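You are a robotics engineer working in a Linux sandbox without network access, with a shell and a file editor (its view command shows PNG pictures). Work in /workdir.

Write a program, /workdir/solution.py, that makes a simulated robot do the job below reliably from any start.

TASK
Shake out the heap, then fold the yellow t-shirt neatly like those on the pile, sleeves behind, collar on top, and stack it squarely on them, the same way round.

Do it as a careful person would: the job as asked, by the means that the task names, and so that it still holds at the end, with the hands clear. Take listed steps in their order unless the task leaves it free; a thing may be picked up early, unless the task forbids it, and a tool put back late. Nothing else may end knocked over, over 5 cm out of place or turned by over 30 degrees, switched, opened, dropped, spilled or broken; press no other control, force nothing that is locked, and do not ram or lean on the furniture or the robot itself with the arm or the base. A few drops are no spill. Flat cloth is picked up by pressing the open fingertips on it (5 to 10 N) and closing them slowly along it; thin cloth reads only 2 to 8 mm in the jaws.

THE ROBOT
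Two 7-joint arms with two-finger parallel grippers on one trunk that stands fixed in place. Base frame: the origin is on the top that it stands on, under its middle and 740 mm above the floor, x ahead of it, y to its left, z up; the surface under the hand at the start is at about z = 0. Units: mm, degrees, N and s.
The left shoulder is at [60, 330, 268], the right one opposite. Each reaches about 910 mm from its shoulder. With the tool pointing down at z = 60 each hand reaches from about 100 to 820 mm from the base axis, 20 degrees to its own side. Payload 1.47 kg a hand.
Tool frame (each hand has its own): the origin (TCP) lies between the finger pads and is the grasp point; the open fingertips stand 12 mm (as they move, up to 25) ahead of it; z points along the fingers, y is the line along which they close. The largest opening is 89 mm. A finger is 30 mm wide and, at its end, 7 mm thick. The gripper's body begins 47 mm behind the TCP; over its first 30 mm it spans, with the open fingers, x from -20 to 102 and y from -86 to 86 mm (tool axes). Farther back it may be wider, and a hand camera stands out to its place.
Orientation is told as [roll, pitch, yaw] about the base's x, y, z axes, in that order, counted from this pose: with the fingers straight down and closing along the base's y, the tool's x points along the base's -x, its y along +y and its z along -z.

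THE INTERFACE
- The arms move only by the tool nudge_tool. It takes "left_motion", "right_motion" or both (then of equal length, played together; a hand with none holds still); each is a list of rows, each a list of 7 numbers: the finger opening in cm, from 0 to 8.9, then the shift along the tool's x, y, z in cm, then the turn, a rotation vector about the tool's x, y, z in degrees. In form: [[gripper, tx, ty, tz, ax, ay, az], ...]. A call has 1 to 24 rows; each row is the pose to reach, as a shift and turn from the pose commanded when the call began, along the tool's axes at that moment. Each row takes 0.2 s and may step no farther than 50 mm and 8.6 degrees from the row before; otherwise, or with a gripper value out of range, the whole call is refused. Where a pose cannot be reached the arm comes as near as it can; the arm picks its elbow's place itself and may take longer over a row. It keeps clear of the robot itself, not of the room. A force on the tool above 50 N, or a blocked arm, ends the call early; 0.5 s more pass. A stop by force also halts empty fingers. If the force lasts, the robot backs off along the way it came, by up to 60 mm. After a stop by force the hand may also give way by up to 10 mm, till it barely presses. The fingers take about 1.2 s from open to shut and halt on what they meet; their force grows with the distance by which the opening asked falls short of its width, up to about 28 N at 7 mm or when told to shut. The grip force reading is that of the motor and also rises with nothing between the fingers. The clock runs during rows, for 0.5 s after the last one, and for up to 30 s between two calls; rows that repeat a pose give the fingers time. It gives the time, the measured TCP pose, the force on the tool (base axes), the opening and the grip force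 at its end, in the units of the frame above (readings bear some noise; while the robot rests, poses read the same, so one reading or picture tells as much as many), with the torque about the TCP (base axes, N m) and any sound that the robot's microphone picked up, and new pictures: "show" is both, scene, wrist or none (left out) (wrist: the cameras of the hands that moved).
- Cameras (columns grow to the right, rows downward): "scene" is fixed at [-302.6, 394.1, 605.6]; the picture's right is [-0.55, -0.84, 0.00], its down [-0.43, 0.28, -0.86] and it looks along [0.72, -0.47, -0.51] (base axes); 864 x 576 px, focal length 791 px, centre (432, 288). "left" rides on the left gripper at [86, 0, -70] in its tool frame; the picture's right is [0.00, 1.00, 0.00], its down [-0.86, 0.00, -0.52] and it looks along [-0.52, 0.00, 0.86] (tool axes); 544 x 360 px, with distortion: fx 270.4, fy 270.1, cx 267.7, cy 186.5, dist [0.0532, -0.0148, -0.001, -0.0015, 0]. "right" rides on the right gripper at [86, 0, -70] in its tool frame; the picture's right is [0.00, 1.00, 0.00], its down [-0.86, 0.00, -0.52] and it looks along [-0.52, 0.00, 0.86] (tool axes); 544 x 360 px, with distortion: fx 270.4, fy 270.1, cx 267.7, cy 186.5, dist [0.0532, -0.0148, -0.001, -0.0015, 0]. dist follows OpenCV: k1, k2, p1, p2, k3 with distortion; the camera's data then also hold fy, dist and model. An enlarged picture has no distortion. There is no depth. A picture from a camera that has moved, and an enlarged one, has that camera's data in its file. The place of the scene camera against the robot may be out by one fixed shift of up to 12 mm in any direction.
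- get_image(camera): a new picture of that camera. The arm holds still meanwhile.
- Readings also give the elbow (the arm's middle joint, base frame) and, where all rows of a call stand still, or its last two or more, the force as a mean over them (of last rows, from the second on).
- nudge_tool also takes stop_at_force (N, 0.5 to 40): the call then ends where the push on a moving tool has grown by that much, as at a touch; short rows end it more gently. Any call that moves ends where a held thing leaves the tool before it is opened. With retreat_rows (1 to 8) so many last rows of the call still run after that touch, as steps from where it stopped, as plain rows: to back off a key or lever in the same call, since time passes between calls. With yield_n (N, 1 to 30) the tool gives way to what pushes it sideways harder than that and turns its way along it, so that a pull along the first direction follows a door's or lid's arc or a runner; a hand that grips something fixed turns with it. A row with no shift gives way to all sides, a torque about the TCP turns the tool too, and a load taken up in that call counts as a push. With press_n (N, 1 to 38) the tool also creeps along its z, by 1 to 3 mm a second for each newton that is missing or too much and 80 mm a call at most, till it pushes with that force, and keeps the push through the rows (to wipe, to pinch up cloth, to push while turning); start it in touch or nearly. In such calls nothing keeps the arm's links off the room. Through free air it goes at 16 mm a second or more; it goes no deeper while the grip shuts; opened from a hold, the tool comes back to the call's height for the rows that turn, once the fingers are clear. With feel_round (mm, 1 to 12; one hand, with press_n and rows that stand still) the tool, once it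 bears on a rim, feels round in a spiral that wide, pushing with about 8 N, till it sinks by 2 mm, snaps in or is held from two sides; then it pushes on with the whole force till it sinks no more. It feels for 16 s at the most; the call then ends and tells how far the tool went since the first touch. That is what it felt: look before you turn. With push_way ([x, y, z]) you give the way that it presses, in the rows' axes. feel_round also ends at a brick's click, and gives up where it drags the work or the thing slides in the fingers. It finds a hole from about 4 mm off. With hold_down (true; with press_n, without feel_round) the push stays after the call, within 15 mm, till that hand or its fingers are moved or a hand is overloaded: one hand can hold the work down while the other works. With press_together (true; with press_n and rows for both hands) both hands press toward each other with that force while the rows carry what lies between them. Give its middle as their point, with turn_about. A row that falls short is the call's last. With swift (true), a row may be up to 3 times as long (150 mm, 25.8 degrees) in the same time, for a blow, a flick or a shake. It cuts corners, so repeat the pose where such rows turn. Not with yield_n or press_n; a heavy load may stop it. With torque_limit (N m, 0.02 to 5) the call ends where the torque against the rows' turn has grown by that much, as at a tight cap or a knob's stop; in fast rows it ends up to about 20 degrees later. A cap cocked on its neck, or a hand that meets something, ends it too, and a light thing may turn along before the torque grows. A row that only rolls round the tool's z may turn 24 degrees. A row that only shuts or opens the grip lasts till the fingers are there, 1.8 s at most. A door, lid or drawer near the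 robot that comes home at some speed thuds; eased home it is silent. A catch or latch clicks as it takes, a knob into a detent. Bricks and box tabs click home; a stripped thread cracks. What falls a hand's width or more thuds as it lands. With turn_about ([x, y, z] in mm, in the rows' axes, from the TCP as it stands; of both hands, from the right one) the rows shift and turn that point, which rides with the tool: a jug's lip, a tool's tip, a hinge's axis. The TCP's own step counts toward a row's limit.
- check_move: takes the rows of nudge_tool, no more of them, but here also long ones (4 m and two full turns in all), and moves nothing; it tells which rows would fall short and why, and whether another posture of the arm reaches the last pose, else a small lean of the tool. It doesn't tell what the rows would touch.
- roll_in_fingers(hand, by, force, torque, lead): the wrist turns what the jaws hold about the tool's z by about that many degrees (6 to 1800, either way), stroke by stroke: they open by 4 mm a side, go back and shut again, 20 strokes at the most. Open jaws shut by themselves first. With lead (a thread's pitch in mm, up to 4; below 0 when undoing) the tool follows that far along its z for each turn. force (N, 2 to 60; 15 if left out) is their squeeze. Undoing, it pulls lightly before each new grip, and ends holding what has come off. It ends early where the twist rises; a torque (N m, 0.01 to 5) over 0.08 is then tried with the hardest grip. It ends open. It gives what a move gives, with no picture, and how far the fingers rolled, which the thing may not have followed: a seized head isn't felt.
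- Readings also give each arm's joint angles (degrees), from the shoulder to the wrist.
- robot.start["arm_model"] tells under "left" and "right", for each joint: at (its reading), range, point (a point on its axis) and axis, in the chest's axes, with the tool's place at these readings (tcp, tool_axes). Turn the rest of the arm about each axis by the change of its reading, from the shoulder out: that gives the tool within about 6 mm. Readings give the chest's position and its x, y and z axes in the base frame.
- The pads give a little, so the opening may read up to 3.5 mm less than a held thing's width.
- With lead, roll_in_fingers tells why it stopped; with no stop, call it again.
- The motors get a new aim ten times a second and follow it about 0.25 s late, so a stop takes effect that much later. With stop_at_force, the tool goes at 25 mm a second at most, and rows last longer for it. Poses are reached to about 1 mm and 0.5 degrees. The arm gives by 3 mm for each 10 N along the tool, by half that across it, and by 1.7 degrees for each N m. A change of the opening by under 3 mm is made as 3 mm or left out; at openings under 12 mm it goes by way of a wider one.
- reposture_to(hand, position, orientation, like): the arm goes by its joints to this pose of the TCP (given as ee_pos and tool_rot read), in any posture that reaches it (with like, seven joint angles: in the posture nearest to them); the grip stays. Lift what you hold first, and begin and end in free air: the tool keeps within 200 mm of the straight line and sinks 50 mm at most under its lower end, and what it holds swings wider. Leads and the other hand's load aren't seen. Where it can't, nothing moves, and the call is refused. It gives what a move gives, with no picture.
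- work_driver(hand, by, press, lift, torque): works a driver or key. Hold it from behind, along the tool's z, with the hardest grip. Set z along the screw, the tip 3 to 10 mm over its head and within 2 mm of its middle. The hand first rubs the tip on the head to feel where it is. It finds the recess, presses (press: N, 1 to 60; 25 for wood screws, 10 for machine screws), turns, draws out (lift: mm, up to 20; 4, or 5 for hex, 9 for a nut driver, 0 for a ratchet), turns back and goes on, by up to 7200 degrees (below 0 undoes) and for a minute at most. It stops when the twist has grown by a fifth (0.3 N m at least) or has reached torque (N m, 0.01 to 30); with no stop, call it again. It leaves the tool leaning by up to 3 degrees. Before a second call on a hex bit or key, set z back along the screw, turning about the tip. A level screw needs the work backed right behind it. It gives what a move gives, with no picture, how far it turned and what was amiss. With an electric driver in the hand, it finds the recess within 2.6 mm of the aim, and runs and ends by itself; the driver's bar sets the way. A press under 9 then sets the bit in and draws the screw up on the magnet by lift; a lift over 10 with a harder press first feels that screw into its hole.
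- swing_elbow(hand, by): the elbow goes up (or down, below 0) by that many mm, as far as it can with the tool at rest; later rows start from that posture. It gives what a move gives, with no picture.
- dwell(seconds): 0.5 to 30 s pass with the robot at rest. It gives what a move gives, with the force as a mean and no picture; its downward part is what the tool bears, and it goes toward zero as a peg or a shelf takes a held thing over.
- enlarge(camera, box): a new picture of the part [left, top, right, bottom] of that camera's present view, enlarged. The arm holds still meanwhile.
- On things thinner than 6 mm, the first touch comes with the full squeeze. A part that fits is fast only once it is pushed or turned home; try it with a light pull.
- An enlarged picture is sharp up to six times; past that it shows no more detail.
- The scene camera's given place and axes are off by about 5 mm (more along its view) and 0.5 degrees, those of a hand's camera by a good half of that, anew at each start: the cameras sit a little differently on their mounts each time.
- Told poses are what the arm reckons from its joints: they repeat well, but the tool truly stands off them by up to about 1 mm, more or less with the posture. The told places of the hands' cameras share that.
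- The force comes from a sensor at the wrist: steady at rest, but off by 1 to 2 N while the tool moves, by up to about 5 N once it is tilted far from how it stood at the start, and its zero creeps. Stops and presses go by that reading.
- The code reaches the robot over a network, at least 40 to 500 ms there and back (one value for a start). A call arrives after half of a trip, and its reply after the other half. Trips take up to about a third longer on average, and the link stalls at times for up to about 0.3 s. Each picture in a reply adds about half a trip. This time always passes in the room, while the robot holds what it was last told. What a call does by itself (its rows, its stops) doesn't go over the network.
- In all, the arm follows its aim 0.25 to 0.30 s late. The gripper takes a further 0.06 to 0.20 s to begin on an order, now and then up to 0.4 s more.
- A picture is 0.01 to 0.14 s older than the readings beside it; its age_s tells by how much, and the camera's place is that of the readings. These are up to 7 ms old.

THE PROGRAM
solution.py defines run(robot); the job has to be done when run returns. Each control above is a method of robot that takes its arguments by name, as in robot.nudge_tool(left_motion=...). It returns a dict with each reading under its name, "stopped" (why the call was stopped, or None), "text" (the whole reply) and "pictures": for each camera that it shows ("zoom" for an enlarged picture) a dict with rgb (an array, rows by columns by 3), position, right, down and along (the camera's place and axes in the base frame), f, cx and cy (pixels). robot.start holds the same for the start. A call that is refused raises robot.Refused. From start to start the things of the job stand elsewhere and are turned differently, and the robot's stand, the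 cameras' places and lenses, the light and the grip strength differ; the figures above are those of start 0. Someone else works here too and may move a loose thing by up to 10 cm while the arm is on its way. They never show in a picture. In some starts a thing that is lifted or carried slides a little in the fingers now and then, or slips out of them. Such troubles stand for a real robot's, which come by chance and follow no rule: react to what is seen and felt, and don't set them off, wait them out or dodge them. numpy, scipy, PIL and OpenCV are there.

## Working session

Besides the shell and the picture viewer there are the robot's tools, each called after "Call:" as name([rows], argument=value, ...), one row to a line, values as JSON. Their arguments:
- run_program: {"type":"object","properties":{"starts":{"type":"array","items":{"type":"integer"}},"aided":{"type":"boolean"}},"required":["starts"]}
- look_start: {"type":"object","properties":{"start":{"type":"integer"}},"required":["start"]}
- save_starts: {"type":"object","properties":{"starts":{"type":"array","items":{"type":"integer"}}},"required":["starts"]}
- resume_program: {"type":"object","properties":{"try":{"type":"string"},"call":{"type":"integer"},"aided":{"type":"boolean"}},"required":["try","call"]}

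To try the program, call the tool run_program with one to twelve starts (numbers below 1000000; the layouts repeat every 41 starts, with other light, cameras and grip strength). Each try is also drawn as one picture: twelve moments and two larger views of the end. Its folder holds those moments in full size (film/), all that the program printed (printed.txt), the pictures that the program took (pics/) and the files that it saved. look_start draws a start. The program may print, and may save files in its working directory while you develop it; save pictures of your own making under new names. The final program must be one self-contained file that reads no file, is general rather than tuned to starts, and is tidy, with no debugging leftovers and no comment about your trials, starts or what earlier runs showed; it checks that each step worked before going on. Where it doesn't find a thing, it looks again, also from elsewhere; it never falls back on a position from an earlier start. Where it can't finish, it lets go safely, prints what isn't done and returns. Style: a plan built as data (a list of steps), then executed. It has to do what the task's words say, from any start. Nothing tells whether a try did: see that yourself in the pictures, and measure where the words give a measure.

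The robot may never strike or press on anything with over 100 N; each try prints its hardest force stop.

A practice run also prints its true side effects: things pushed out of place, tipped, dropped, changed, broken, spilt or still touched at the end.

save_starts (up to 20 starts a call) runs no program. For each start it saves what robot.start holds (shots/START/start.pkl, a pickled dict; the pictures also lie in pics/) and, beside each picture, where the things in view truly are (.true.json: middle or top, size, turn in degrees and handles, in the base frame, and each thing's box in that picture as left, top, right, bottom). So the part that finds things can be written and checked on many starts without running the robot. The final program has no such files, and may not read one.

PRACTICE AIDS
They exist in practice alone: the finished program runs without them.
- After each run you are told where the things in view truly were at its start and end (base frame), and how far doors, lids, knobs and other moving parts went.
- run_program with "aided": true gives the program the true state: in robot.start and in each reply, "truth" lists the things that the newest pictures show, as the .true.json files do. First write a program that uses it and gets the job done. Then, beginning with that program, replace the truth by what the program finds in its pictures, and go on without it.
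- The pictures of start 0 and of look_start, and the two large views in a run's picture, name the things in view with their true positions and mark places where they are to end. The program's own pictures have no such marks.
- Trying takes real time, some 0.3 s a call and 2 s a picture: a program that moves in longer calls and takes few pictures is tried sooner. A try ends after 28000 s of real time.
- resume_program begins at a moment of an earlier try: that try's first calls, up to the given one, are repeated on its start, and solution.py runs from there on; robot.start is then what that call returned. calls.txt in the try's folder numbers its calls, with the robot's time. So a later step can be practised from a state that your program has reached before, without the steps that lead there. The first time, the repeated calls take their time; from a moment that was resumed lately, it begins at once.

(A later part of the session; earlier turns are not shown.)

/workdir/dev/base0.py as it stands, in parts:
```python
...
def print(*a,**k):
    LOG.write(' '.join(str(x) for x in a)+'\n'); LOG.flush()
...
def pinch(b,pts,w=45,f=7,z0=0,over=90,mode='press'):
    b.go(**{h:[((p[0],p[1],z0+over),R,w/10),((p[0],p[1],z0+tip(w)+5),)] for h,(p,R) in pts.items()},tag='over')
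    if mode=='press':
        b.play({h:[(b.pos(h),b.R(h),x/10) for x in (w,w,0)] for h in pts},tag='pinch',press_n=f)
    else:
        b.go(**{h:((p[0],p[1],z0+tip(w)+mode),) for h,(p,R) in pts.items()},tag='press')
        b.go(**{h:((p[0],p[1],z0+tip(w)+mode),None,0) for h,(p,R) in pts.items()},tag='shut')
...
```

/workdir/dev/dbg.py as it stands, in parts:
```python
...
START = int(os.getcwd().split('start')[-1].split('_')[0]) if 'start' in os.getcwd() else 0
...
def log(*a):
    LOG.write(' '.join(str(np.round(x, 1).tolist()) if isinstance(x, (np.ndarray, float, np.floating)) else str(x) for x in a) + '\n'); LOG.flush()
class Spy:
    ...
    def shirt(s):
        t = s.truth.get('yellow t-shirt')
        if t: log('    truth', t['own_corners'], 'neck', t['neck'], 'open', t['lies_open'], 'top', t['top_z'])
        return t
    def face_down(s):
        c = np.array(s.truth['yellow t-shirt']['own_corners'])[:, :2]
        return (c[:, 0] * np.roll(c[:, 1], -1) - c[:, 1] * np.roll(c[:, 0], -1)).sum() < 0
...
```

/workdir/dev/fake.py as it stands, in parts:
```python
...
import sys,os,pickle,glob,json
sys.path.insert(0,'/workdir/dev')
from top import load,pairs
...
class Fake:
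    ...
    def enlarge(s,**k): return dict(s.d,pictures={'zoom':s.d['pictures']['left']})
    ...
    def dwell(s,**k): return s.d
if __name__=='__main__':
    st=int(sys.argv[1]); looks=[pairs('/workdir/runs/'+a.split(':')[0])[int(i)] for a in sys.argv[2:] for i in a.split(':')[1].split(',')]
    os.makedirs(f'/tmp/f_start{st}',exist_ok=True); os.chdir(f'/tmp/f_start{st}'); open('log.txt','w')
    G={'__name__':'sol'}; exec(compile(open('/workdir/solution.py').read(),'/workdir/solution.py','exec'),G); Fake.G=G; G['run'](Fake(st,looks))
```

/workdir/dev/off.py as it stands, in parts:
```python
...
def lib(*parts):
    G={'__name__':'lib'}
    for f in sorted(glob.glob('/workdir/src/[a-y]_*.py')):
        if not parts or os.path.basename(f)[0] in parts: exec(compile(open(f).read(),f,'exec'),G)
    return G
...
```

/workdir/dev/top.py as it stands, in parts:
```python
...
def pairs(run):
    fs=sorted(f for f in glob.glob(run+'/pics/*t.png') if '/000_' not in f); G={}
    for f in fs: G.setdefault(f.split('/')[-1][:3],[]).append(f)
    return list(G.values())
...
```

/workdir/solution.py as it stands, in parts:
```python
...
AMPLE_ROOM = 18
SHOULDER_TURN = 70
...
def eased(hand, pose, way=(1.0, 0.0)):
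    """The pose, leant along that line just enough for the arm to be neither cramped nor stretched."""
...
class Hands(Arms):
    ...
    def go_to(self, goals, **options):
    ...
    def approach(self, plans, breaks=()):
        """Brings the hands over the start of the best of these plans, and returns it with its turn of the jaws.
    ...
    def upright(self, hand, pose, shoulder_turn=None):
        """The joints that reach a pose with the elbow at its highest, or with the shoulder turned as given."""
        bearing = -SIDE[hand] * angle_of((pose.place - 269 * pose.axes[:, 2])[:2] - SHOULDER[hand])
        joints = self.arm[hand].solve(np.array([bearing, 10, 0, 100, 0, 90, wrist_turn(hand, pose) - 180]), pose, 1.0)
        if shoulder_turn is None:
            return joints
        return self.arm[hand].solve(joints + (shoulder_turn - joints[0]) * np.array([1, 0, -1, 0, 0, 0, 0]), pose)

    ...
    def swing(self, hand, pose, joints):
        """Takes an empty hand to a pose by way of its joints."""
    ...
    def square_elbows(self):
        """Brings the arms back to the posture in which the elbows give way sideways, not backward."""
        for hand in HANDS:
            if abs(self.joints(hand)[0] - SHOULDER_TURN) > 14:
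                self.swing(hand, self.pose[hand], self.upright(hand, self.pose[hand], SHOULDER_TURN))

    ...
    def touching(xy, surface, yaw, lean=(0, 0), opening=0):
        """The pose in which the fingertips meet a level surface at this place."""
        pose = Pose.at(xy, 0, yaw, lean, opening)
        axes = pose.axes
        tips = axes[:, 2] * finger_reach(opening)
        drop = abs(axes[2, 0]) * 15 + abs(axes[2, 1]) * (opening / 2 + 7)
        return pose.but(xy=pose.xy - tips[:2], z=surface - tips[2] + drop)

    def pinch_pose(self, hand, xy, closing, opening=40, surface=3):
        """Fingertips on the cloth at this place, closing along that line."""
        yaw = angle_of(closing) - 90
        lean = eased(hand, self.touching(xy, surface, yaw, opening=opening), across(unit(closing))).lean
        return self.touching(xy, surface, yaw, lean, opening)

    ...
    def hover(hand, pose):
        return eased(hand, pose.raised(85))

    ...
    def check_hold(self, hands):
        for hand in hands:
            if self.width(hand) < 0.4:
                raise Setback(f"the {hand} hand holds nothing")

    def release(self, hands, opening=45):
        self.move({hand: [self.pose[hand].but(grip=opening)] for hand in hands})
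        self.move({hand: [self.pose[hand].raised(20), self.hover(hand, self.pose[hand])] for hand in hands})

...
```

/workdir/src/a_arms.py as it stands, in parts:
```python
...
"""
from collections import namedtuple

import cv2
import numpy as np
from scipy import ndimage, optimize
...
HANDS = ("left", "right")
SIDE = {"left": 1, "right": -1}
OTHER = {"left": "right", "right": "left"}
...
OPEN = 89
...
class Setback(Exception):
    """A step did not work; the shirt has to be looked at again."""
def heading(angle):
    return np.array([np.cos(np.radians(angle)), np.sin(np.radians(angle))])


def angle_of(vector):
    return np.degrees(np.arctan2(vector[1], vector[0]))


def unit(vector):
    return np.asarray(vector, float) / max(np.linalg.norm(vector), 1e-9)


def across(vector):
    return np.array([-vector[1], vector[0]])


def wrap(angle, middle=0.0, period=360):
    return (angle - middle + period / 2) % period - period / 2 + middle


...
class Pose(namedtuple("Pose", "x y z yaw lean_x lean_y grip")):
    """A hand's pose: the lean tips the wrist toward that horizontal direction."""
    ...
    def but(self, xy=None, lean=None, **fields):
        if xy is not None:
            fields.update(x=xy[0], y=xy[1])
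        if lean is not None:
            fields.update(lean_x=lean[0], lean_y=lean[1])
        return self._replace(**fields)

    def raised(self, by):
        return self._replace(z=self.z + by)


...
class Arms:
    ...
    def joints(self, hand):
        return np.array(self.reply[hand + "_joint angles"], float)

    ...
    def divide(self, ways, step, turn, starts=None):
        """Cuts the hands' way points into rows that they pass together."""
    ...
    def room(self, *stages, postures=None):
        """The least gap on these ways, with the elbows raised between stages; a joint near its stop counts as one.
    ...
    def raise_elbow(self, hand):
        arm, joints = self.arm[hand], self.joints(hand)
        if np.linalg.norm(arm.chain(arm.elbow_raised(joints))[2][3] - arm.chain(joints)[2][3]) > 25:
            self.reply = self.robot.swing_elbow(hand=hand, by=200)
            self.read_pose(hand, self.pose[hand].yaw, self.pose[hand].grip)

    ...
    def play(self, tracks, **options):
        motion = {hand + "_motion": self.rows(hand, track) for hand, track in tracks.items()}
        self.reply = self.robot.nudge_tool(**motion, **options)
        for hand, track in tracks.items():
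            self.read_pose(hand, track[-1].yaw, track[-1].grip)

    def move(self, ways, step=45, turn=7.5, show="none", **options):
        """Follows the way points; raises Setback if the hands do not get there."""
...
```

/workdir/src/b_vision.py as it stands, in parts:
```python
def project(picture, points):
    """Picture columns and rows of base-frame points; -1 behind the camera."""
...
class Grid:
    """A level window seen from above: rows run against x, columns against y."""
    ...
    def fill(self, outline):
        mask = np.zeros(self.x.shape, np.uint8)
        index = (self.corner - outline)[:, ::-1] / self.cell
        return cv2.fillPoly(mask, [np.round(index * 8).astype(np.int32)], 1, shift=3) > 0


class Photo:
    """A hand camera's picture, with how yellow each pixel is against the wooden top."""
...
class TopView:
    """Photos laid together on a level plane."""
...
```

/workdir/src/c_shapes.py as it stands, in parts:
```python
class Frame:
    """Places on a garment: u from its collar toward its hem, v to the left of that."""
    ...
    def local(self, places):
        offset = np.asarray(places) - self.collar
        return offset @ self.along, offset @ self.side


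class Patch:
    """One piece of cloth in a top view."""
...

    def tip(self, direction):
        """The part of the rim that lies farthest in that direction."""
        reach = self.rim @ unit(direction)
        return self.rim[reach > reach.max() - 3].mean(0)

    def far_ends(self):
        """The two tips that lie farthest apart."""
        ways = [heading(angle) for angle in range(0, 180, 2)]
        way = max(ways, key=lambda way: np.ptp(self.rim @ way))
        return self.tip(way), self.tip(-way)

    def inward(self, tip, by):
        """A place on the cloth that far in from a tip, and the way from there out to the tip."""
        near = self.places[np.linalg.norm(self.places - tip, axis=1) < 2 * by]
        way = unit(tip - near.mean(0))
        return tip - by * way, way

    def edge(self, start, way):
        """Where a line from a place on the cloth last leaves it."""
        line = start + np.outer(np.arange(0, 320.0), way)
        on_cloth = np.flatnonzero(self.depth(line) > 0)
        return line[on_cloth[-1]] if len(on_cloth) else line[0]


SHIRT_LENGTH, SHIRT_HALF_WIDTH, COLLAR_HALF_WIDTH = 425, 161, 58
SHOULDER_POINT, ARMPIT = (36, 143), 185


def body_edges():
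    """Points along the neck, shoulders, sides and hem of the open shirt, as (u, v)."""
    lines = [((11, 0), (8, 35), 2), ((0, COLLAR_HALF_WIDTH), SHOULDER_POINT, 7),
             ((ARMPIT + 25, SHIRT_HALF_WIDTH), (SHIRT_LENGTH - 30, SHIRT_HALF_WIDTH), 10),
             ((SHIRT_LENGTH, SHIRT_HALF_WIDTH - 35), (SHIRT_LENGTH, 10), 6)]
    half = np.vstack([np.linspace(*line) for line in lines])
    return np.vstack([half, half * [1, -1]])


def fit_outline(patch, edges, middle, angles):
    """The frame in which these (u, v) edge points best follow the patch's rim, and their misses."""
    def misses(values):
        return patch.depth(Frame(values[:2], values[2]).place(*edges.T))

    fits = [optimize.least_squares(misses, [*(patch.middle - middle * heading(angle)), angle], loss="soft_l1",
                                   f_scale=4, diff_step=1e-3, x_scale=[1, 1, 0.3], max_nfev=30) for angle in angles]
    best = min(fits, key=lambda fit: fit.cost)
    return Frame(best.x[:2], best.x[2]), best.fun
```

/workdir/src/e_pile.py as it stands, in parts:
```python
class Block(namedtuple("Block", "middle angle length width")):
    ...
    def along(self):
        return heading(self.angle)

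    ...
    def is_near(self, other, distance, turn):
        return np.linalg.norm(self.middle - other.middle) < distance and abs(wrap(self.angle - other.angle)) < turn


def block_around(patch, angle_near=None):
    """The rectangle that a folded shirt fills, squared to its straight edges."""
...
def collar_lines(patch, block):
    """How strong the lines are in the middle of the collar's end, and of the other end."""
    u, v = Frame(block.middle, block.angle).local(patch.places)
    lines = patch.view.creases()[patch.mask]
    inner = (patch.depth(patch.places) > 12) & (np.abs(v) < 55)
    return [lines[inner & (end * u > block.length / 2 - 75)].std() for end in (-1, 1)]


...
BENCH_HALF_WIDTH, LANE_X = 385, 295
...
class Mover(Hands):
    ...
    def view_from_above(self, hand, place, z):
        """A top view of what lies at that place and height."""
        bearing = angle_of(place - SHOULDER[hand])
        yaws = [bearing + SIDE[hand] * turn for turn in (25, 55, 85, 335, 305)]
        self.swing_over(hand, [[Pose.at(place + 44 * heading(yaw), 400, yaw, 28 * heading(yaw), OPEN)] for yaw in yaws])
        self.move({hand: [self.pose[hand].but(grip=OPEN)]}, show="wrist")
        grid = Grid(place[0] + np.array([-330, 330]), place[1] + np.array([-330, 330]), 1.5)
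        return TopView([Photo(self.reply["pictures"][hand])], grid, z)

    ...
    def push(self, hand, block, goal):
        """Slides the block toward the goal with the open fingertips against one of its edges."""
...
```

View /workdir/pics/a.jpg

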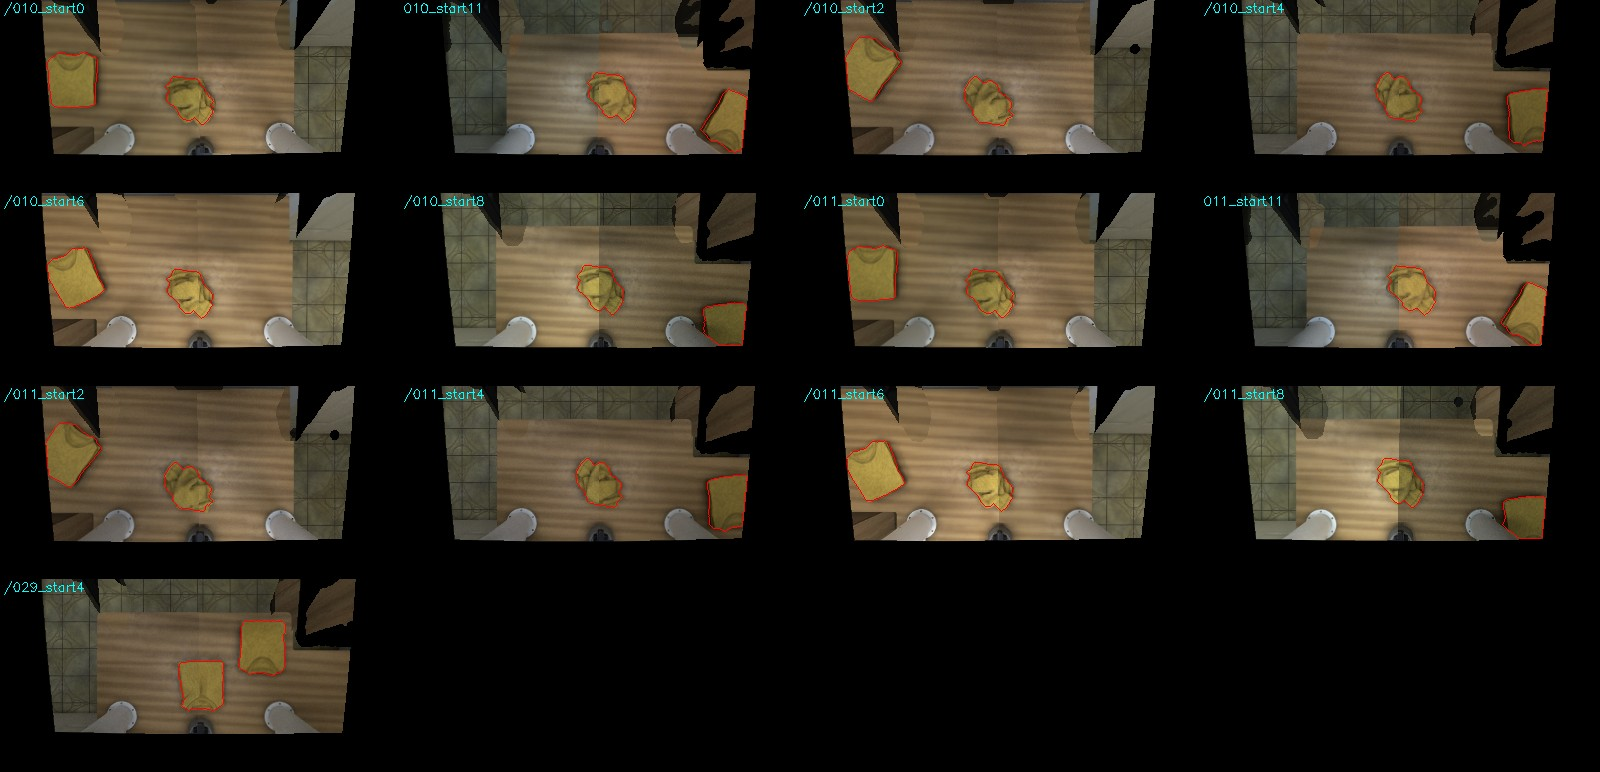

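```bash
cd /workdir; python - <<'EOF'
s=open('src/c_shapes.py').read()
a=s.index('    def tip(self'); b=s.index('    def far_ends')
s=s[:a]+'''    def tip(self, direction, near=None):
        """The part of the rim, or of the rim near a place, that lies farthest in that direction."""
        reach = self.rim @ unit(direction)
        if near is not None:
            reach = reach - 3 * np.maximum(np.linalg.norm(self.rim - near, axis=1) - 60, 0)
        return self.rim[reach > reach.max() - 3].mean(0)

'''+s[b:]
a=s.index('SHIRT_LENGTH, SHIRT_HALF')
s=s[:a]+'''SHIRT_LENGTH, SHIRT_HALF_WIDTH, COLLAR_HALF_WIDTH = 425, 161, 58
SHOULDER_POINT, ARMPIT = (36, 143), 185
PACKET_LENGTH, PACKET_HALF_WIDTH = 221, 92


def shirt_edges(folded_sides=()):
    """Points along the neck, shoulders, sides and hem of the shirt, as (u, v), with these sides folded in."""
    neck = [((11, 0), (8, 35), 2), ((SHIRT_LENGTH, 60), (SHIRT_LENGTH, 10), 3)]
    open_side = [((0, COLLAR_HALF_WIDTH), SHOULDER_POINT, 7), ((SHIRT_LENGTH, 126), (SHIRT_LENGTH, 80), 3),
                 ((ARMPIT + 45, SHIRT_HALF_WIDTH), (SHIRT_LENGTH - 30, SHIRT_HALF_WIDTH), 10)]
    folded_side = [((0, COLLAR_HALF_WIDTH), (8, 75), 2), ((45, PACKET_HALF_WIDTH), (SHIRT_LENGTH - 30, PACKET_HALF_WIDTH), 14)]
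    return np.vstack([np.linspace(*line) * [1, side] for side in (1, -1)
                      for line in neck + (folded_side if side in folded_sides else open_side)])


def fit_outline(patch, folded_sides=(), angles=(0, 180)):
    """The frame in which the shirt's edges best follow the patch's rim, and by how much they miss it."""
    edges = shirt_edges(folded_sides)

    def misses(values):
        return patch.depth(Frame(values[:2], values[2]).place(*edges.T))

    def guess(angle):
        return [*(patch.middle - Frame((0, 0), angle).place(210, -35 * sum(folded_sides))), angle]

    fits = [optimize.least_squares(misses, guess(angle), loss="soft_l1", f_scale=4, diff_step=1e-3,
                                   x_scale=[1, 1, 0.3], max_nfev=30) for angle in angles]
    best = min(fits, key=lambda fit: fit.cost)
    return Frame(best.x[:2], best.x[2]), np.abs(best.fun)


def hem_corners(patch, toward):
    """The two corners of the end of the cloth that lies in that direction, by the hand on their side."""
    return {hand: patch.tip(toward + [0, 0.8 * SIDE[hand]]) for hand in HANDS}
'''
open('src/c_shapes.py','w').write(s)

s=open('src/d_hands.py').read()
a=s.index('    def release(self')
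s=s[:a]+'''    def release(self, opening=45, sweep=(0, 0)):
        """Opens both hands and lifts them off; with a sweep they first brush the edge that they held flat."""
        self.move({hand: [self.pose[hand].but(grip=opening)] for hand in HANDS})
        swept = {hand: pose.but(xy=pose.xy + sweep) for hand, pose in self.pose.items()}
        self.move({hand: [pose, pose.but(xy=pose.xy + 0.2 * np.asarray(sweep)).raised(25), self.hover(hand, pose)]
                   for hand, pose in swept.items()}, step=18 if np.any(sweep) else 45)
'''
open('src/d_hands.py','w').write(s)
EOF
cat > src/f_folder.py <<'EOF'


HANG_X = 310
SLEEVE_HANG, HEM_HANG = 410, 465
SLEEVE_LAYS = {1: (110, 480), -1: (530, 180)}
HEM_LAYS = {1: (100, 485), -1: (525, 130)}


def abreast(twists, middle, z, half, line=90):
    """Both hands holding the shirt, on a line that runs from the right one to the left one."""
    return {hand: eased(hand, Pose.at(np.add(middle, SIDE[hand] * half * heading(line)), z, twists[hand] + line))
            for hand in HANDS}


def in_turn(*stations):
    return {hand: [station[hand] for station in stations] for hand in HANDS}


def lowering(twists, start, end, z, half, line=90):
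    """The stations at which a shirt that hangs from this height is drawn out on the table."""
    run = np.subtract(end, start)
    return [abreast(twists, start, z + 15, half, line),
            *(abreast(twists, start + 0.96 * share * run, z + (42 - z) * share, half, line) for share in np.linspace(0, 1, 5)),
            abreast(twists, end, 33, half, line)]


class Folder(Mover):
    """Shakes, lays, folds and carries the shirt with both hands."""

    def lifting(self, spots, closing, opening, slide=(0, 0)):
        """The stations of a pinch at these spots and just above it, and the hands' turn against their line."""
        pinches = {hand: self.pinch_pose(hand, spots[hand], closing, opening) for hand in HANDS}
        lifted = {hand: eased(hand, pose.but(xy=pose.xy + slide, z=110, grip=0)) for hand, pose in pinches.items()}
        line = wrap(angle_of(spots["left"] - spots["right"]), 90)
        return [pinches, lifted], {hand: pose.yaw - line for hand, pose in pinches.items()}

    def hang(self, spots, closing, opening, z, half, slide=(0, 0)):
        """Lifts the shirt by two spots till it hangs freely between the hands; returns their turn against their line."""
        stations, twists = self.lifting(spots, closing, opening, slide)
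        ways = self.approach([in_turn(*stations, abreast(twists, (HANG_X, 0), z, half))])
        self.pinch({hand: way[0] for hand, way in ways.items()}, slide=slide)
        self.move({hand: way[1:] for hand, way in ways.items()})
        self.check_hold(HANDS)
        return {hand: way[-1].yaw - 90 for hand, way in ways.items()}

    def shake_and_lay(self, twists, z, half, lay_from, lay):
        """Shakes the hanging shirt and draws it out on the table, from one x to another."""
        hold = dict(self.pose)
        strokes = [(30, -50), (-30, 30), (30, -50), (-30, 30), (0, 0), (0, 0)]
        self.move({hand: [hold[hand].but(x=HANG_X + ahead, y=SIDE[hand] * half, z=z + up) for ahead, up in strokes]
                   for hand in HANDS}, step=140, swift=True)
        ways = in_turn(*lowering(twists, (lay[0], 0), (lay[1], 0), lay_from, half))
        if self.room(ways) < AMPLE_ROOM:
            for hand in HANDS:
                self.raise_elbow(hand)
        self.move(ways, step=35)
        self.check_hold(HANDS)
        self.release()

    def shake_by_sleeves(self, patch, tips, direction):
        """Hangs the shirt taut between these tips, shakes it and lays it away from the robot (1) or toward it (-1)."""
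        span = tips["left"] - tips["right"]
        spots = {hand: patch.inward(tips[hand], 24) for hand in HANDS}
        twists = self.hang(spots, across(span), 44, SLEEVE_HANG, max(150, np.linalg.norm(span) / 2 - 35))
        self.play(self.divide(in_turn(abreast(twists, (HANG_X, 0), SLEEVE_HANG, 270)), 10, 7), stop_at_force=2)
        half = (self.pose["left"].y - self.pose["right"].y) / 2 - 5
        self.shake_and_lay(twists, SLEEVE_HANG, half, 375, SLEEVE_LAYS[direction])

    def shake_by_hem(self, patch, direction):
        """Hangs the shirt by its hem, which lies in that direction along x, and lays it flat with the hem there again."""
        toward = np.array([direction, 0.0])
        corners = hem_corners(patch, toward)
        hem = unit(corners["left"] - corners["right"])
        inward = across(hem) * -np.sign(across(hem) @ toward)
        spots = {hand: patch.edge(corners[hand] - 22 * SIDE[hand] * hem + 60 * inward, -inward) + 15 * inward
                 for hand in HANDS}
        half = np.linalg.norm(spots["left"] - spots["right"]) / 2
        twists = self.hang(spots, inward, 40, HEM_HANG, half, slide=20 * inward)
        self.shake_and_lay(twists, HEM_HANG, half + 2, 440, HEM_LAYS[direction])

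    def turn_by_sleeves(self, patch, tips):
        """Lays the shirt down a quarter turn round; returns where each hand has left its sleeve."""
        spots = {hand: patch.inward(tips[hand], 24) for hand in HANDS}
        stations, twists = self.lifting(spots, across(tips["left"] - tips["right"]), 44)
        plans = []
        for turn, side in ((90, 1), (-90, -1), (90, -1), (-90, 1)):
            start, end = (HANG_X + 10, 150 * side), (HANG_X, -100 * side)
            plans.append(in_turn(*stations, abreast(twists, (HANG_X + 10, 0), 370, 165),
                                 abreast(twists, np.multiply(start, [1, 0.5]), 370, 165, 90 + turn / 2),
                                 *lowering(twists, start, end, 340, 165, 90 + turn)))
        ways = self.approach(plans)
        self.pinch({hand: way[0] for hand, way in ways.items()})
        self.move({hand: way[1:] for hand, way in ways.items()}, step=35)
        self.check_hold(HANDS)
        self.release()
        return {hand: way[-1].xy for hand, way in ways.items()}

    def fold(self, edges, crease, way, heights):
        """Pinches two places on an edge and carries them that way over the crease, from one height to another."""
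        opening, inset, sweep = 40, 12, 35
        slide = way * opening / 2

        def arc(hand, edge, splay):
            spot = edge + inset * way
            first = self.pinch_pose(hand, spot, way, opening, heights[0])
            poses = [self.touching(spot, heights[0], first.yaw, first.lean + splay, opening)]
            radius = (crease - spot - slide) @ way
            for share in np.linspace(0, 1, 7)[1:]:
                xy = spot + slide + way * radius * (1 - np.cos(np.pi * share))
                z = np.interp(share, [0, 1], heights) + (0.8 * radius + 6) * np.sin(np.pi * share)
                poses.append(self.touching(xy, z, first.yaw, eased(hand, self.touching(xy, z, first.yaw, splay)).lean))
            return poses + [self.hover(hand, poses[-1].but(xy=poses[-1].xy + sweep * way, grip=36))]

        apart = across(way) * np.sign(across(way) @ (edges[0] - edges[1]))
        orders = sorted((HANDS, HANDS[::-1]), key=lambda hands: -SIDE[hands[0]] * (apart[1] - apart[0] * way[1]))
        ways = self.approach([{hand: arc(hand, edge, sign * splay * apart) for hand, edge, sign in zip(hands, edges, (1, -1))}
                              for hands in orders for splay in (0, 12)])
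        self.pinch({hand: poses[0] for hand, poses in ways.items()}, slide=slide)
        self.move({hand: poses[1:-1] for hand, poses in ways.items()}, step=25)
        self.check_hold(HANDS)
        self.release(36, sweep * way)

    def carry(self, patch, packet, pile, top):
        """Scoops up the packet by its fold, lets it hang and lays it on the pile, the fold coming down last."""
        lean, opening, depth = 45, 50, 22
        half, length, out = packet.width / 2 - 24, packet.length, packet.along
        turn = wrap(pile.angle - packet.angle, 0, 180)
        fold, high = packet.place(length / 2), top + length + 30
        end = pile.place(length / 2 - 30)
        start = end - pile.along * (length + 5)

        def way(hand):
            def at(middle, z, turned=turn, lean=0):
                ahead = heading(packet.angle + turned)
                xy, yaw = middle + SIDE[hand] * (half + 3) * across(ahead), packet.angle + turned - 90
                pose = self.touching(xy, z, yaw, lean * ahead + 5 * SIDE[hand] * across(ahead))
                return self.touching(xy, z, yaw, eased(hand, pose).lean)

            under = patch.edge(packet.place(0, SIDE[hand] * half), out) - out * (depth + opening / 2 * np.cos(np.radians(lean)))
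            scoop = self.touching(under, 2, packet.angle - 90, lean * out + 5 * SIDE[hand] * across(out), opening)
            rise = [at(fold - 20 * out, 45, 0, lean), at(fold - 40 * out, 0.7 * length, 0, 30), at(fold - 30 * out, high, 0, 18)]
            fall = [at(start + (end - start) * share, top + 14 + (length - 14) * (1 - share) * (1 + 0.3 * share))
                    for share in np.linspace(0, 1, 7)]
            off = fall[-1].but(xy=fall[-1].xy + 12 * pile.along, grip=34)
            return [scoop, *rise, at(start, high), *fall, off.raised(20), eased(hand, off.raised(100))]

        ways = self.approach([{hand: way(hand) for hand in HANDS}], breaks=[4])
        before = {hand: poses[0].but(xy=poses[0].xy + (depth + 12) * out) for hand, poses in ways.items()}
        self.move({hand: [pose.raised(60), pose.raised(20), pose] for hand, pose in before.items()})
        self.move({hand: poses[:1] for hand, poses in ways.items()}, step=10)
        self.move({hand: [pose.but(grip=0)] for hand, pose in self.pose.items()})
        self.check_hold(HANDS)
        self.move({hand: poses[1:4] for hand, poses in ways.items()}, step=25)
        for hand in HANDS:
            self.raise_elbow(hand)
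        self.check_hold(HANDS)
        self.move({hand: poses[4:-2] for hand, poses in ways.items()}, step=25)
        self.move({hand: [pose.but(grip=34)] for hand, pose in self.pose.items()})
        self.move({hand: poses[-2:] for hand, poses in ways.items()}, step=20)

    def let_go(self):
        """Puts down over the table whatever the hands hold, opens them and lifts them."""
        holding = [hand for hand in HANDS if not self.pose[hand].grip]
        shift = np.array([HANG_X, 0]) - np.mean([pose.xy for pose in self.pose.values()], axis=0)
        over = {hand: eased(hand, pose.but(xy=pose.xy + shift, lean=(0, 0))) for hand, pose in self.pose.items()}
        stages = [lambda: {hand: [pose.but(grip=max(pose.grip, 45))] for hand, pose in self.pose.items()},
                  lambda: {hand: [eased(hand, pose.but(z=max(pose.z, 160)))] for hand, pose in self.pose.items()}]
        if any(self.pose[hand].z > 110 for hand in holding):
            stages.insert(0, lambda: {hand: [pose, eased(hand, pose.but(z=60))] for hand, pose in over.items()})
        for stage in stages:
            with suppress(Setback, self.robot.Refused):
                self.move(stage())
EOF
cat > src/g_job.py <<'EOF'


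BENCH = Grid((20, 620), (-390, 390), 1.5)
ROOM = Grid((-150, 620), (-800, 800), 4)
LOOKOUTS = ((330, 110), (260, 200), (400, 280))
PILE_TOP, PILE_SIZE = 42, {"length": 229, "width": 189}
STAGE = (365, 250)
MOST_SETBACKS = 8


def lookout(hand, place=LOOKOUTS[0]):
    return Pose.at((place[0], SIDE[hand] * place[1]), 440, 0, (26, 0), OPEN)


class Job:
    """The steps of the job, and the checks that tell whether each has worked."""

    def __init__(self, robot):
        self.hands = Folder(robot)
        self.shirt = self.frame = self.packet = None
        self.home = self.pile = self.pile_hand = None
        self.hem_side = -1

    def photos(self, place):
        hands = self.hands
        for hand in HANDS:
            if abs(hands.pose[hand].y) > 350 or abs(hands.joints(hand)[0] - SHOULDER_TURN) > 110:
                hands.swing(hand, lookout(hand), hands.upright(hand, lookout(hand), SHOULDER_TURN))
        hands.go_to({hand: lookout(hand, place) for hand in HANDS}, show="wrist")
        photos = [Photo(hands.reply["pictures"][hand]) for hand in HANDS]
        hands.square_elbows()
        return photos

    def look(self, z=3):
        """Finds the shirt on the table, from other places too if need be."""
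        for place in LOOKOUTS:
            view = TopView(self.photos(place), BENCH, z)
            patches = [Patch(view, mask) for mask in view.patches(12000)]
            if patches:
                self.shirt = min(patches, key=lambda patch: abs(patch.middle[1]))
                return
        raise Setback("the shirt is not to be seen")

    def look_at_pile(self, place, angle=None, z=PILE_TOP):
        """The pile from above, as it shows; without an angle near its own, its collar tells which way it lies."""
        other = OTHER[self.pile_hand]
        aside = Pose.at((400, 300 * SIDE[other]), 400, 25 * SIDE[other], (10, 0), OPEN)
        if np.linalg.norm(self.hands.pose[other].place - aside.place) > 20:
            self.hands.go_to({other: aside})
        for _ in range(3):
            view = self.hands.view_from_above(self.pile_hand, place, z)
            patches = [Patch(view, mask) for mask in view.patches(15000)]
            if not patches:
                break
            patch = min(patches, key=lambda patch: np.linalg.norm(patch.middle - place))
            if np.linalg.norm(patch.middle - place) < 70:
                block = block_around(patch, angle)
                near, far = collar_lines(patch, block)
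                return block._replace(angle=block.angle + 180 * (angle is None and far > near))
            place = patch.middle
        raise Setback("the pile is not to be seen")

    def find_pile(self):
        for place in LOOKOUTS:
            view = TopView(self.photos(place), ROOM, PILE_TOP)
            patches = [Patch(view, mask) for mask in view.patches(8000)]
            if len(patches) > 1:
                middle = max((patch.middle for patch in patches), key=lambda middle: abs(middle[1]))
                self.pile_hand = "left" if middle[1] > 0 else "right"
                self.pile = self.look_at_pile(middle)._replace(**PILE_SIZE)
                return
        raise Setback("the pile is not to be seen")

    def pile_is_known(self):
        return self.pile is not None

    @property
    def collar_side(self):
        """The end along x at which the collar of the open shirt has to lie, to end up like the pile's."""
        return 1 if self.pile.along[0] > 0 else -1

    def shake_out(self):
        self.look()
        tips = sorted(self.shirt.far_ends(), key=lambda tip: -tip[1])
        self.hands.shake_by_sleeves(self.shirt, dict(zip(HANDS, tips)), 1)
        self.hem_side = -1
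        self.look()

    def hem_shows(self):
        corners = hem_corners(self.shirt, np.array([self.hem_side, 0.0]))
        return 250 < np.linalg.norm(corners["left"] - corners["right"]) < 350

    def spread(self):
        self.hands.shake_by_hem(self.shirt, self.hem_side)
        self.look()

    def lies_flat(self, folded_sides=()):
        angles = (0, 180) if not folded_sides else (self.frame.angle,)
        frame, misses = fit_outline(self.shirt, folded_sides, angles)
        if misses.mean() > 7 or misses.max() > 30:
            return False
        self.frame = frame
        return True

    def sleeve_tips(self):
        tips = [self.shirt.tip(side * self.frame.side, self.frame.place(130, side * 200)) for side in (1, -1)]
        return dict(zip(HANDS, sorted(tips, key=lambda tip: -tip[1])))

    def shows_front(self):
        raise NotImplementedError

    def turn(self):
        """Turns the open shirt face down with its collar at the right end."""
        face_up, collar_right = self.shows_front(), self.frame.along[0] * self.collar_side < 0
        if collar_right and not face_up:
            return
        tips = self.sleeve_tips()
        if collar_right == face_up:
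            left_at = self.hands.turn_by_sleeves(self.shirt, tips)
            self.look()
            tips = {OTHER[hand]: self.shirt.tip(left_at[hand] - left_at[OTHER[hand]], left_at[hand]) for hand in HANDS}
        self.hands.shake_by_sleeves(self.shirt, tips, self.collar_side)
        self.hem_side = -self.collar_side
        self.look()
        if self.hem_shows():
            self.spread()

    def lies_ready(self):
        return self.lies_flat() and self.frame.along[0] * self.collar_side < 0 and not self.shows_front()

    def fold_side(self, side):
        frame, outward = self.frame, side * self.frame.side
        sleeve = np.clip(frame.local(self.shirt.tip(outward, frame.place(130, side * 200)))[0], 90, 150) - 15
        edges = [self.shirt.edge(frame.place(u), outward) for u in (sleeve, SHIRT_LENGTH - 28)]
        self.hands.fold(edges, frame.place(0, side * (PACKET_HALF_WIDTH + 6)), -outward, (3, 14))
        self.look(8)

    def fold_in_half(self):
        frame = self.frame
        collar = frame.local(self.shirt.tip(-frame.along))[0]
        way = frame.along * self.collar_side
        edges = [self.shirt.edge(frame.place(200, v), -way) for v in (72, -72)]
        self.hands.fold(edges, frame.place(collar + PACKET_LENGTH + 3 + 5 * self.collar_side), way, (8, 22))
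        self.look(22)

    def is_packet(self):
        self.packet = block_around(self.shirt, 0)
        return abs(self.packet.length - PACKET_LENGTH) < 22 and abs(self.packet.width - 2 * PACKET_HALF_WIDTH) < 22

    def stage(self):
        return self.pile._replace(middle=np.multiply(STAGE, [1, SIDE[self.pile_hand]]), angle=wrap(0, self.pile.angle, 180))

    def draw_pile_near(self):
        """Slides the pile to where both hands reach it."""
        pile = self.look_at_pile(self.pile.middle, self.pile.angle)._replace(**PILE_SIZE)
        self.home = self.home or pile
        stops = [pile, self.stage()]
        if pile.middle[0] < LANE_X - 30:
            stops.insert(1, pile._replace(middle=np.array([LANE_X - 20, pile.middle[1]]), angle=stops[-1].angle))
        self.hands.slide(self.pile_hand, stops, PILE_TOP)
        self.pile = self.look_at_pile(stops[-1].middle, stops[-1].angle)._replace(**PILE_SIZE)

    def pile_is_near(self):
        return self.pile.is_near(self.stage(), 40, 15)

    def stack(self):
        self.look(22)
        if not self.is_packet():
            raise Setback("the packet has come undone")
        self.hands.carry(self.shirt, self.packet, self.pile, PILE_TOP)
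        self.packet = self.look_at_pile(self.pile.middle, self.pile.angle, PILE_TOP + 20)

    def is_stacked(self):
        return self.packet.is_near(self.pile, 20, 10) and self.packet.length < 245 and self.packet.width < 215

    def push_pile_back(self):
        for _ in range(5):
            end = self.hands.push(self.pile_hand, self.pile, self.home)
            self.pile = self.look_at_pile(end.middle, end.angle, PILE_TOP + 20)._replace(**PILE_SIZE)
            if self.pile_is_back():
                return

    def pile_is_back(self):
        return self.pile.is_near(self.home, 25, 15)


Step = namedtuple("Step", "name action check")

PLAN = [
    Step("find the pile", Job.find_pile, Job.pile_is_known),
    Step("shake out the heap", Job.shake_out, Job.hem_shows),
    Step("spread the shirt", Job.spread, Job.lies_flat),
    Step("turn it face down", Job.turn, Job.lies_ready),
    Step("fold one side in", partial(Job.fold_side, side=1), partial(Job.lies_flat, folded_sides=(1,))),
    Step("fold the other side in", partial(Job.fold_side, side=-1), partial(Job.lies_flat, folded_sides=(1, -1))),
    Step("fold it in half", Job.fold_in_half, Job.is_packet),
    Step("draw the pile near", Job.draw_pile_near, Job.pile_is_near),
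    Step("stack the shirt", Job.stack, Job.is_stacked),
    Step("push the pile back", Job.push_pile_back, Job.pile_is_back),
]


def run(robot):
    job = Job(robot)
    for step in PLAN:
        try:
            step.action(job)
            if not step.check(job):
                print("check failed:", step.name)
        except (Setback, robot.Refused) as setback:
            print(step.name, setback)
            job.hands.let_go()
            return
EOF
python - <<'EOF'
s=open('/workdir/src/a_arms.py').read()
s=s.replace("from collections import namedtuple\n","from collections import namedtuple\nfrom contextlib import suppress\nfrom functools import partial\n")
open('/workdir/src/a_arms.py','w').write(s)
s=open('/workdir/src/c_shapes.py').read()
s=s.replace('''"""A place on the cloth that far in from a tip, and the way from there out to the tip."""''','''"""A place on the cloth that far in from a tip."""''').replace('''        way = unit(tip - near.mean(0))
        return tip - by * way, way''','''        return tip - by * unit(tip - near.mean(0))''')
open('/workdir/src/c_shapes.py','w').write(s)
EOF
```

```text
(no output)
```

```bash
cd /workdir; cat > dev/dbg2.py <<'EOF'

def piles(H):
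    ts = sorted((t for t in H.reply.get('truth') or [] if t['name'].startswith('folded')), key=lambda t: -t['centre'][2])
    if ts: log('    piles', [(t['centre'], wrap(t['yaw'] - 90)) for t in ts])
    H.robot.shirt()
def traced(cls, name, after=None):
    f = getattr(cls, name) if cls else globals()[name]
    def g(*a, **k):
        r = f(*a, **k); after(r, *a, **k); return r
    setattr(cls, name, g) if cls else globals().__setitem__(name, g)
traced(Job, 'look', lambda r, j, *a: (j.hands.robot.shirt(), log('LOOK', j.shirt.middle, round(j.shirt.area))))
traced(Job, 'look_at_pile', lambda b, j, *a: (piles(j.hands), log('PILE', b.middle, wrap(b.angle), b.length, b.width, 'expected', *a[:2])))
traced(None, 'fit_outline', lambda r, p, *a: log('FIT', a[0] if a else '', r[0].collar, r[0].angle, 'miss', r[1].mean(), r[1].max()))
traced(None, 'block_around', lambda b, p, *a: log('BLOCK', *b))
traced(None, 'collar_lines', lambda c, *a: log('COLLAR', np.array(c, float) * 100))
traced(None, 'hem_corners', lambda c, *a: log('HEM', c['left'], c['right'], np.linalg.norm(c['left'] - c['right'])))
traced(None, 'first_push', lambda r, *a: log('PUSH', r[0], r[1][-1].middle, r[1][-1].angle))
def announce(step):
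    def action(job): log('=====', step.name); step.action(job)
    def check(job):
        ok = step.check(job); log('CHECK', step.name, 'ok' if ok else 'FAILED'); return ok
    return step._replace(action=action, check=check)
PLAN[:] = map(announce, PLAN)
_print = print
def print(*a): log('PRINT', *a); _print(*a)
_run = run
def run(robot):
    try: _run(Spy(robot))
    except Exception:
        import traceback; log(traceback.format_exc()); raise
    log('END')
EOF
cat > dev/aid1.py <<'EOF'

def shows_front(j):
    R = j.hands.robot; up = not R.face_down(); log('FACE up' if up else 'FACE down', j.frame.collar, j.frame.angle)
    for hand, photo in zip(HANDS, j.shirt.view.photos):
        c, r = project(photo.picture, np.c_[j.frame.place(np.array([-20, -20, 130, 130.]), np.array([-90, 90, -90, 90.])), np.full(4, 3)])
        R.enlarge(camera=hand, box=[int(max(c.min(), 0)), int(max(r.min(), 0)), int(min(c.max(), 543)), int(min(r.max(), 359))])
    return up
Job.shows_front = shows_front
EOF
cat > dev/sim.py <<'EOF'
# sim.py START "x,y,angle" up|down : the whole plan on the kinematic stand-in, with drawn shapes for the shirt
import sys,os,glob,time; sys.path.insert(0,'/workdir/dev')
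from fake import *
st=int(sys.argv[1]); x,y,a=eval(sys.argv[2]); S=NS(up=sys.argv[3]=='up',poly=None)
os.makedirs(f'/tmp/f_start{st}',exist_ok=True); os.chdir(f'/tmp/f_start{st}'); open('log.txt','w')
G={'__name__':'sol'}; Fake.G=G
for f in sorted(glob.glob('/workdir/src/[a-y]_*.py')): exec(compile(open(f).read(),f,'exec'),G)
Job,Folder,Frame,Patch,Block,heading=(G[k] for k in 'Job Folder Frame Patch Block heading'.split())
S.pile=Block(np.array([x,y],float),a,215,174)
HALF=[(11,0),(0,58),(36,143),(135,205),(190,180),(185,161),(425,161)]
def shirt(F,folded=()):
    sides=[[(u,s*v) for u,v in ([(11,0),(0,58),(14,92),(425,92)] if s in folded else HALF)] for s in (1,-1)]
    S.F=F; S.folded=folded; return F.place(*np.array(sides[0]+sides[1][::-1],float).T)
def box(x0,x1,y0,y1): return np.array([(x0,y0),(x1,y0),(x1,y1),(x0,y1)],float)
S.poly=Frame((230,40 if y>0 else -10),30).place(*np.array([(-115,0),(-50,75),(50,75),(115,0),(50,-75),(-50,-75)],float).T)
def after(name,f):
    o=getattr(Folder,name)
    def g(s,*a,**k): r=o(s,*a,**k); f(r,*a,**k); return r
    setattr(Folder,name,g)
def sl(r,p,tips,d):
    S.poly=box(215,505,-160,160) if d>0 else box(155,440,-160,160)
    if hasattr(S,'F'): S.up=False
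after('shake_by_sleeves',sl)
after('shake_by_hem',lambda r,p,d,**k:setattr(S,'poly',shirt(Frame((530,0),180) if d<0 else Frame((85,0),0))))
def tq(r,p,tips):
    a,b=sorted(r.values(),key=lambda p:p[0]); s=-np.sign(a[1]); S.poly=np.array([a+[-24,-10*s],b+[24,-10*s],b+[-10,200*s],a+[10,200*s]])
after('turn_by_sleeves',tq)
def fo(r,e,c,way,*a):
    if abs(way[1])>.7: S.poly=shirt(S.F,S.folded+(int(np.sign(-way@S.F.side)),))
    else: S.poly=box(c[0]-221,c[0],-92,92)
after('fold',fo)
after('slide',lambda r,h,stops,*a:setattr(S,'pile',stops[-1]._replace(length=215,width=174)))
after('push',lambda r,*a:setattr(S,'pile',r._replace(length=215,width=174)))
class View:
    def __init__(s,photos,grid,z=3): s.grid=grid; s.photos=photos
    def patches(s,least):
        b=S.pile; ms=[s.grid.fill(S.poly),s.grid.fill(b.place(np.array([-1,1,1,-1])*b.length/2,np.array([-1,-1,1,1])*b.width/2))]
        return [m for m in ms if m.sum()*s.grid.cell**2>least]
G['TopView']=View; G['Photo']=lambda p:p
G['collar_lines']=lambda p,b:[3,1] if abs(G['wrap'](b.angle-S.pile.angle))<90 else [1,3]
Job.shows_front=lambda j:S.up
for f in ('dbg','dbg2'): exec(compile(open(f'/workdir/dev/{f}.py').read(),f,'exec'),G)
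G['Spy'].shirt=lambda s:None
G['run'](Fake(st,[pairs('/workdir/runs/011_start4')[1]]))
EOF
time python dev/sim.py 4 "151,-535,9" up; grep -v '^#' /tmp/f_start4/log.txt | cut -c1-250
```

```text
===== find the pile
BLOCK [150.7, -535.6] 8.8 217.6 174.1
COLLAR [300.0, 100.0]
    piles [([350.0, 562.0, 31.0], 165.0), ([359.0, 562.0, 10.0], 163.0)]
PILE [150.7, -535.6] 8.8 217.6 174.1 expected [152.2, -535.0]
CHECK find the pile ok
===== shake out the heap
LOOK [230.0, -10.2] 25126
    rooms [9, 29] 0.1s
LOOK [359.8, 0.0] 93848
HEM [215.8, 159.0] [215.8, -159.0] 318.0
CHECK shake out the heap ok
===== spread the shirt
HEM [215.8, 159.0] [215.8, -159.0] 318.0
    rooms [11, 18] 0.1s
LOOK [313.6, 0.0] 138544
FIT () [530.5, -0.0] 180.0 miss 0.5 3.7
CHECK spread the shirt ok
===== turn it face down
    rooms [-21, -21, -16, -28, -29, -30, -27, -29, -29, -30, -27, -28, -21, -21, -16, -28, 26] 1.2s
    rooms [10, 38] 0.0s
LOOK [309.9, 8.0] 73130
    rooms [2, 2, 2, 2, 11, 39] 0.3s
LOOK [359.8, 0.0] 93848
HEM [215.8, 159.0] [215.8, -159.0] 318.0
HEM [215.8, 159.0] [215.8, -159.0] 318.0
    rooms [11, 18] 0.1s
LOOK [313.6, 0.0] 138544
FIT () [530.5, -0.0] 180.0 miss 0.5 3.7
CHECK turn it face down ok
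===== fold one side in
    rooms [10, 19] 0.1s
    rooms [-8, 39] 0.0s
LOOK [314.0, 37.2] 108032
FIT (1,) [530.6, -0.2] 180.0 miss 0.5 3.6
CHECK fold one side in ok
===== fold the other side in
    rooms [10, 20] 0.1s
    rooms [4, 3, 37] 0.1s
LOOK [314.8, -0.0] 77517
FIT (1, -1) [530.9, -0.1] 180.0 miss 0.5 3.4
CHECK fold the other side in ok
===== fold it in half
    rooms [19] 0.1s
LOOK [188.8, 0.0] 40959
BLOCK [188.8, 0.0] 0.0 220.5 184.0
CHECK fold it in half ok
===== draw the pile near
BLOCK [150.7, -535.0] 8.8 217.6 174.1
COLLAR [300.0, 100.0]
    piles [([350.0, 562.0, 31.0], 165.0), ([359.0, 562.0, 10.0], 163.0)]
PILE [150.7, -535.0] 8.8 217.6 174.1 expected [150.7, -535.6] 8.8
BLOCK [365.0, -250.0] 0.0 216.0 174.0
COLLAR [300.0, 100.0]
    piles [([350.0, 562.0, 31.0], 165.0), ([359.0, 562.0, 10.0], 163.0)]
PILE [365.0, -250.0] 0.0 216.0 174.0 expected [365, -250] 0.0
CHECK draw the pile near ok
===== stack the shirt
LOOK [188.8, 0.0] 40959
BLOCK [188.8, 0.0] 0.0 220.5 184.0
    rooms [6, 6, 6, 6, -30, 32] 0.5s
BLOCK [365.0, -250.0] 0.0 216.0 174.0
COLLAR [300.0, 100.0]
    piles [([350.0, 562.0, 31.0], 165.0), ([359.0, 562.0, 10.0], 163.0)]
PILE [365.0, -250.0] 0.0 216.0 174.0 expected [365.0, -250.0] 0.0
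CHECK stack the shirt ok
===== push the pile back
PUSH -90.0 [295.7, -458.5] 2.6
BLOCK [295.7, -458.5] 2.6 216.4 174.7
COLLAR [300.0, 100.0]
    piles [([350.0, 562.0, 31.0], 165.0), ([359.0, 562.0, 10.0], 163.0)]
PILE [295.7, -458.5] 2.6 216.4 174.7 expected [295.7, -458.5] 2.6
PUSH -180.0 [148.1, -531.8] 9.6
BLOCK [147.9, -531.8] 9.6 216.0 173.8
COLLAR [300.0, 100.0]
    piles [([350.0, 562.0, 31.0], 165.0), ([359.0, 562.0, 10.0], 163.0)]
PILE [147.9, -531.8] 9.6 216.0 173.8 expected [148.1, -531.8] 9.6
CHECK push the pile back ok
END
real	0m7.211s
user	0m6.814s
sys	0m0.211s
```

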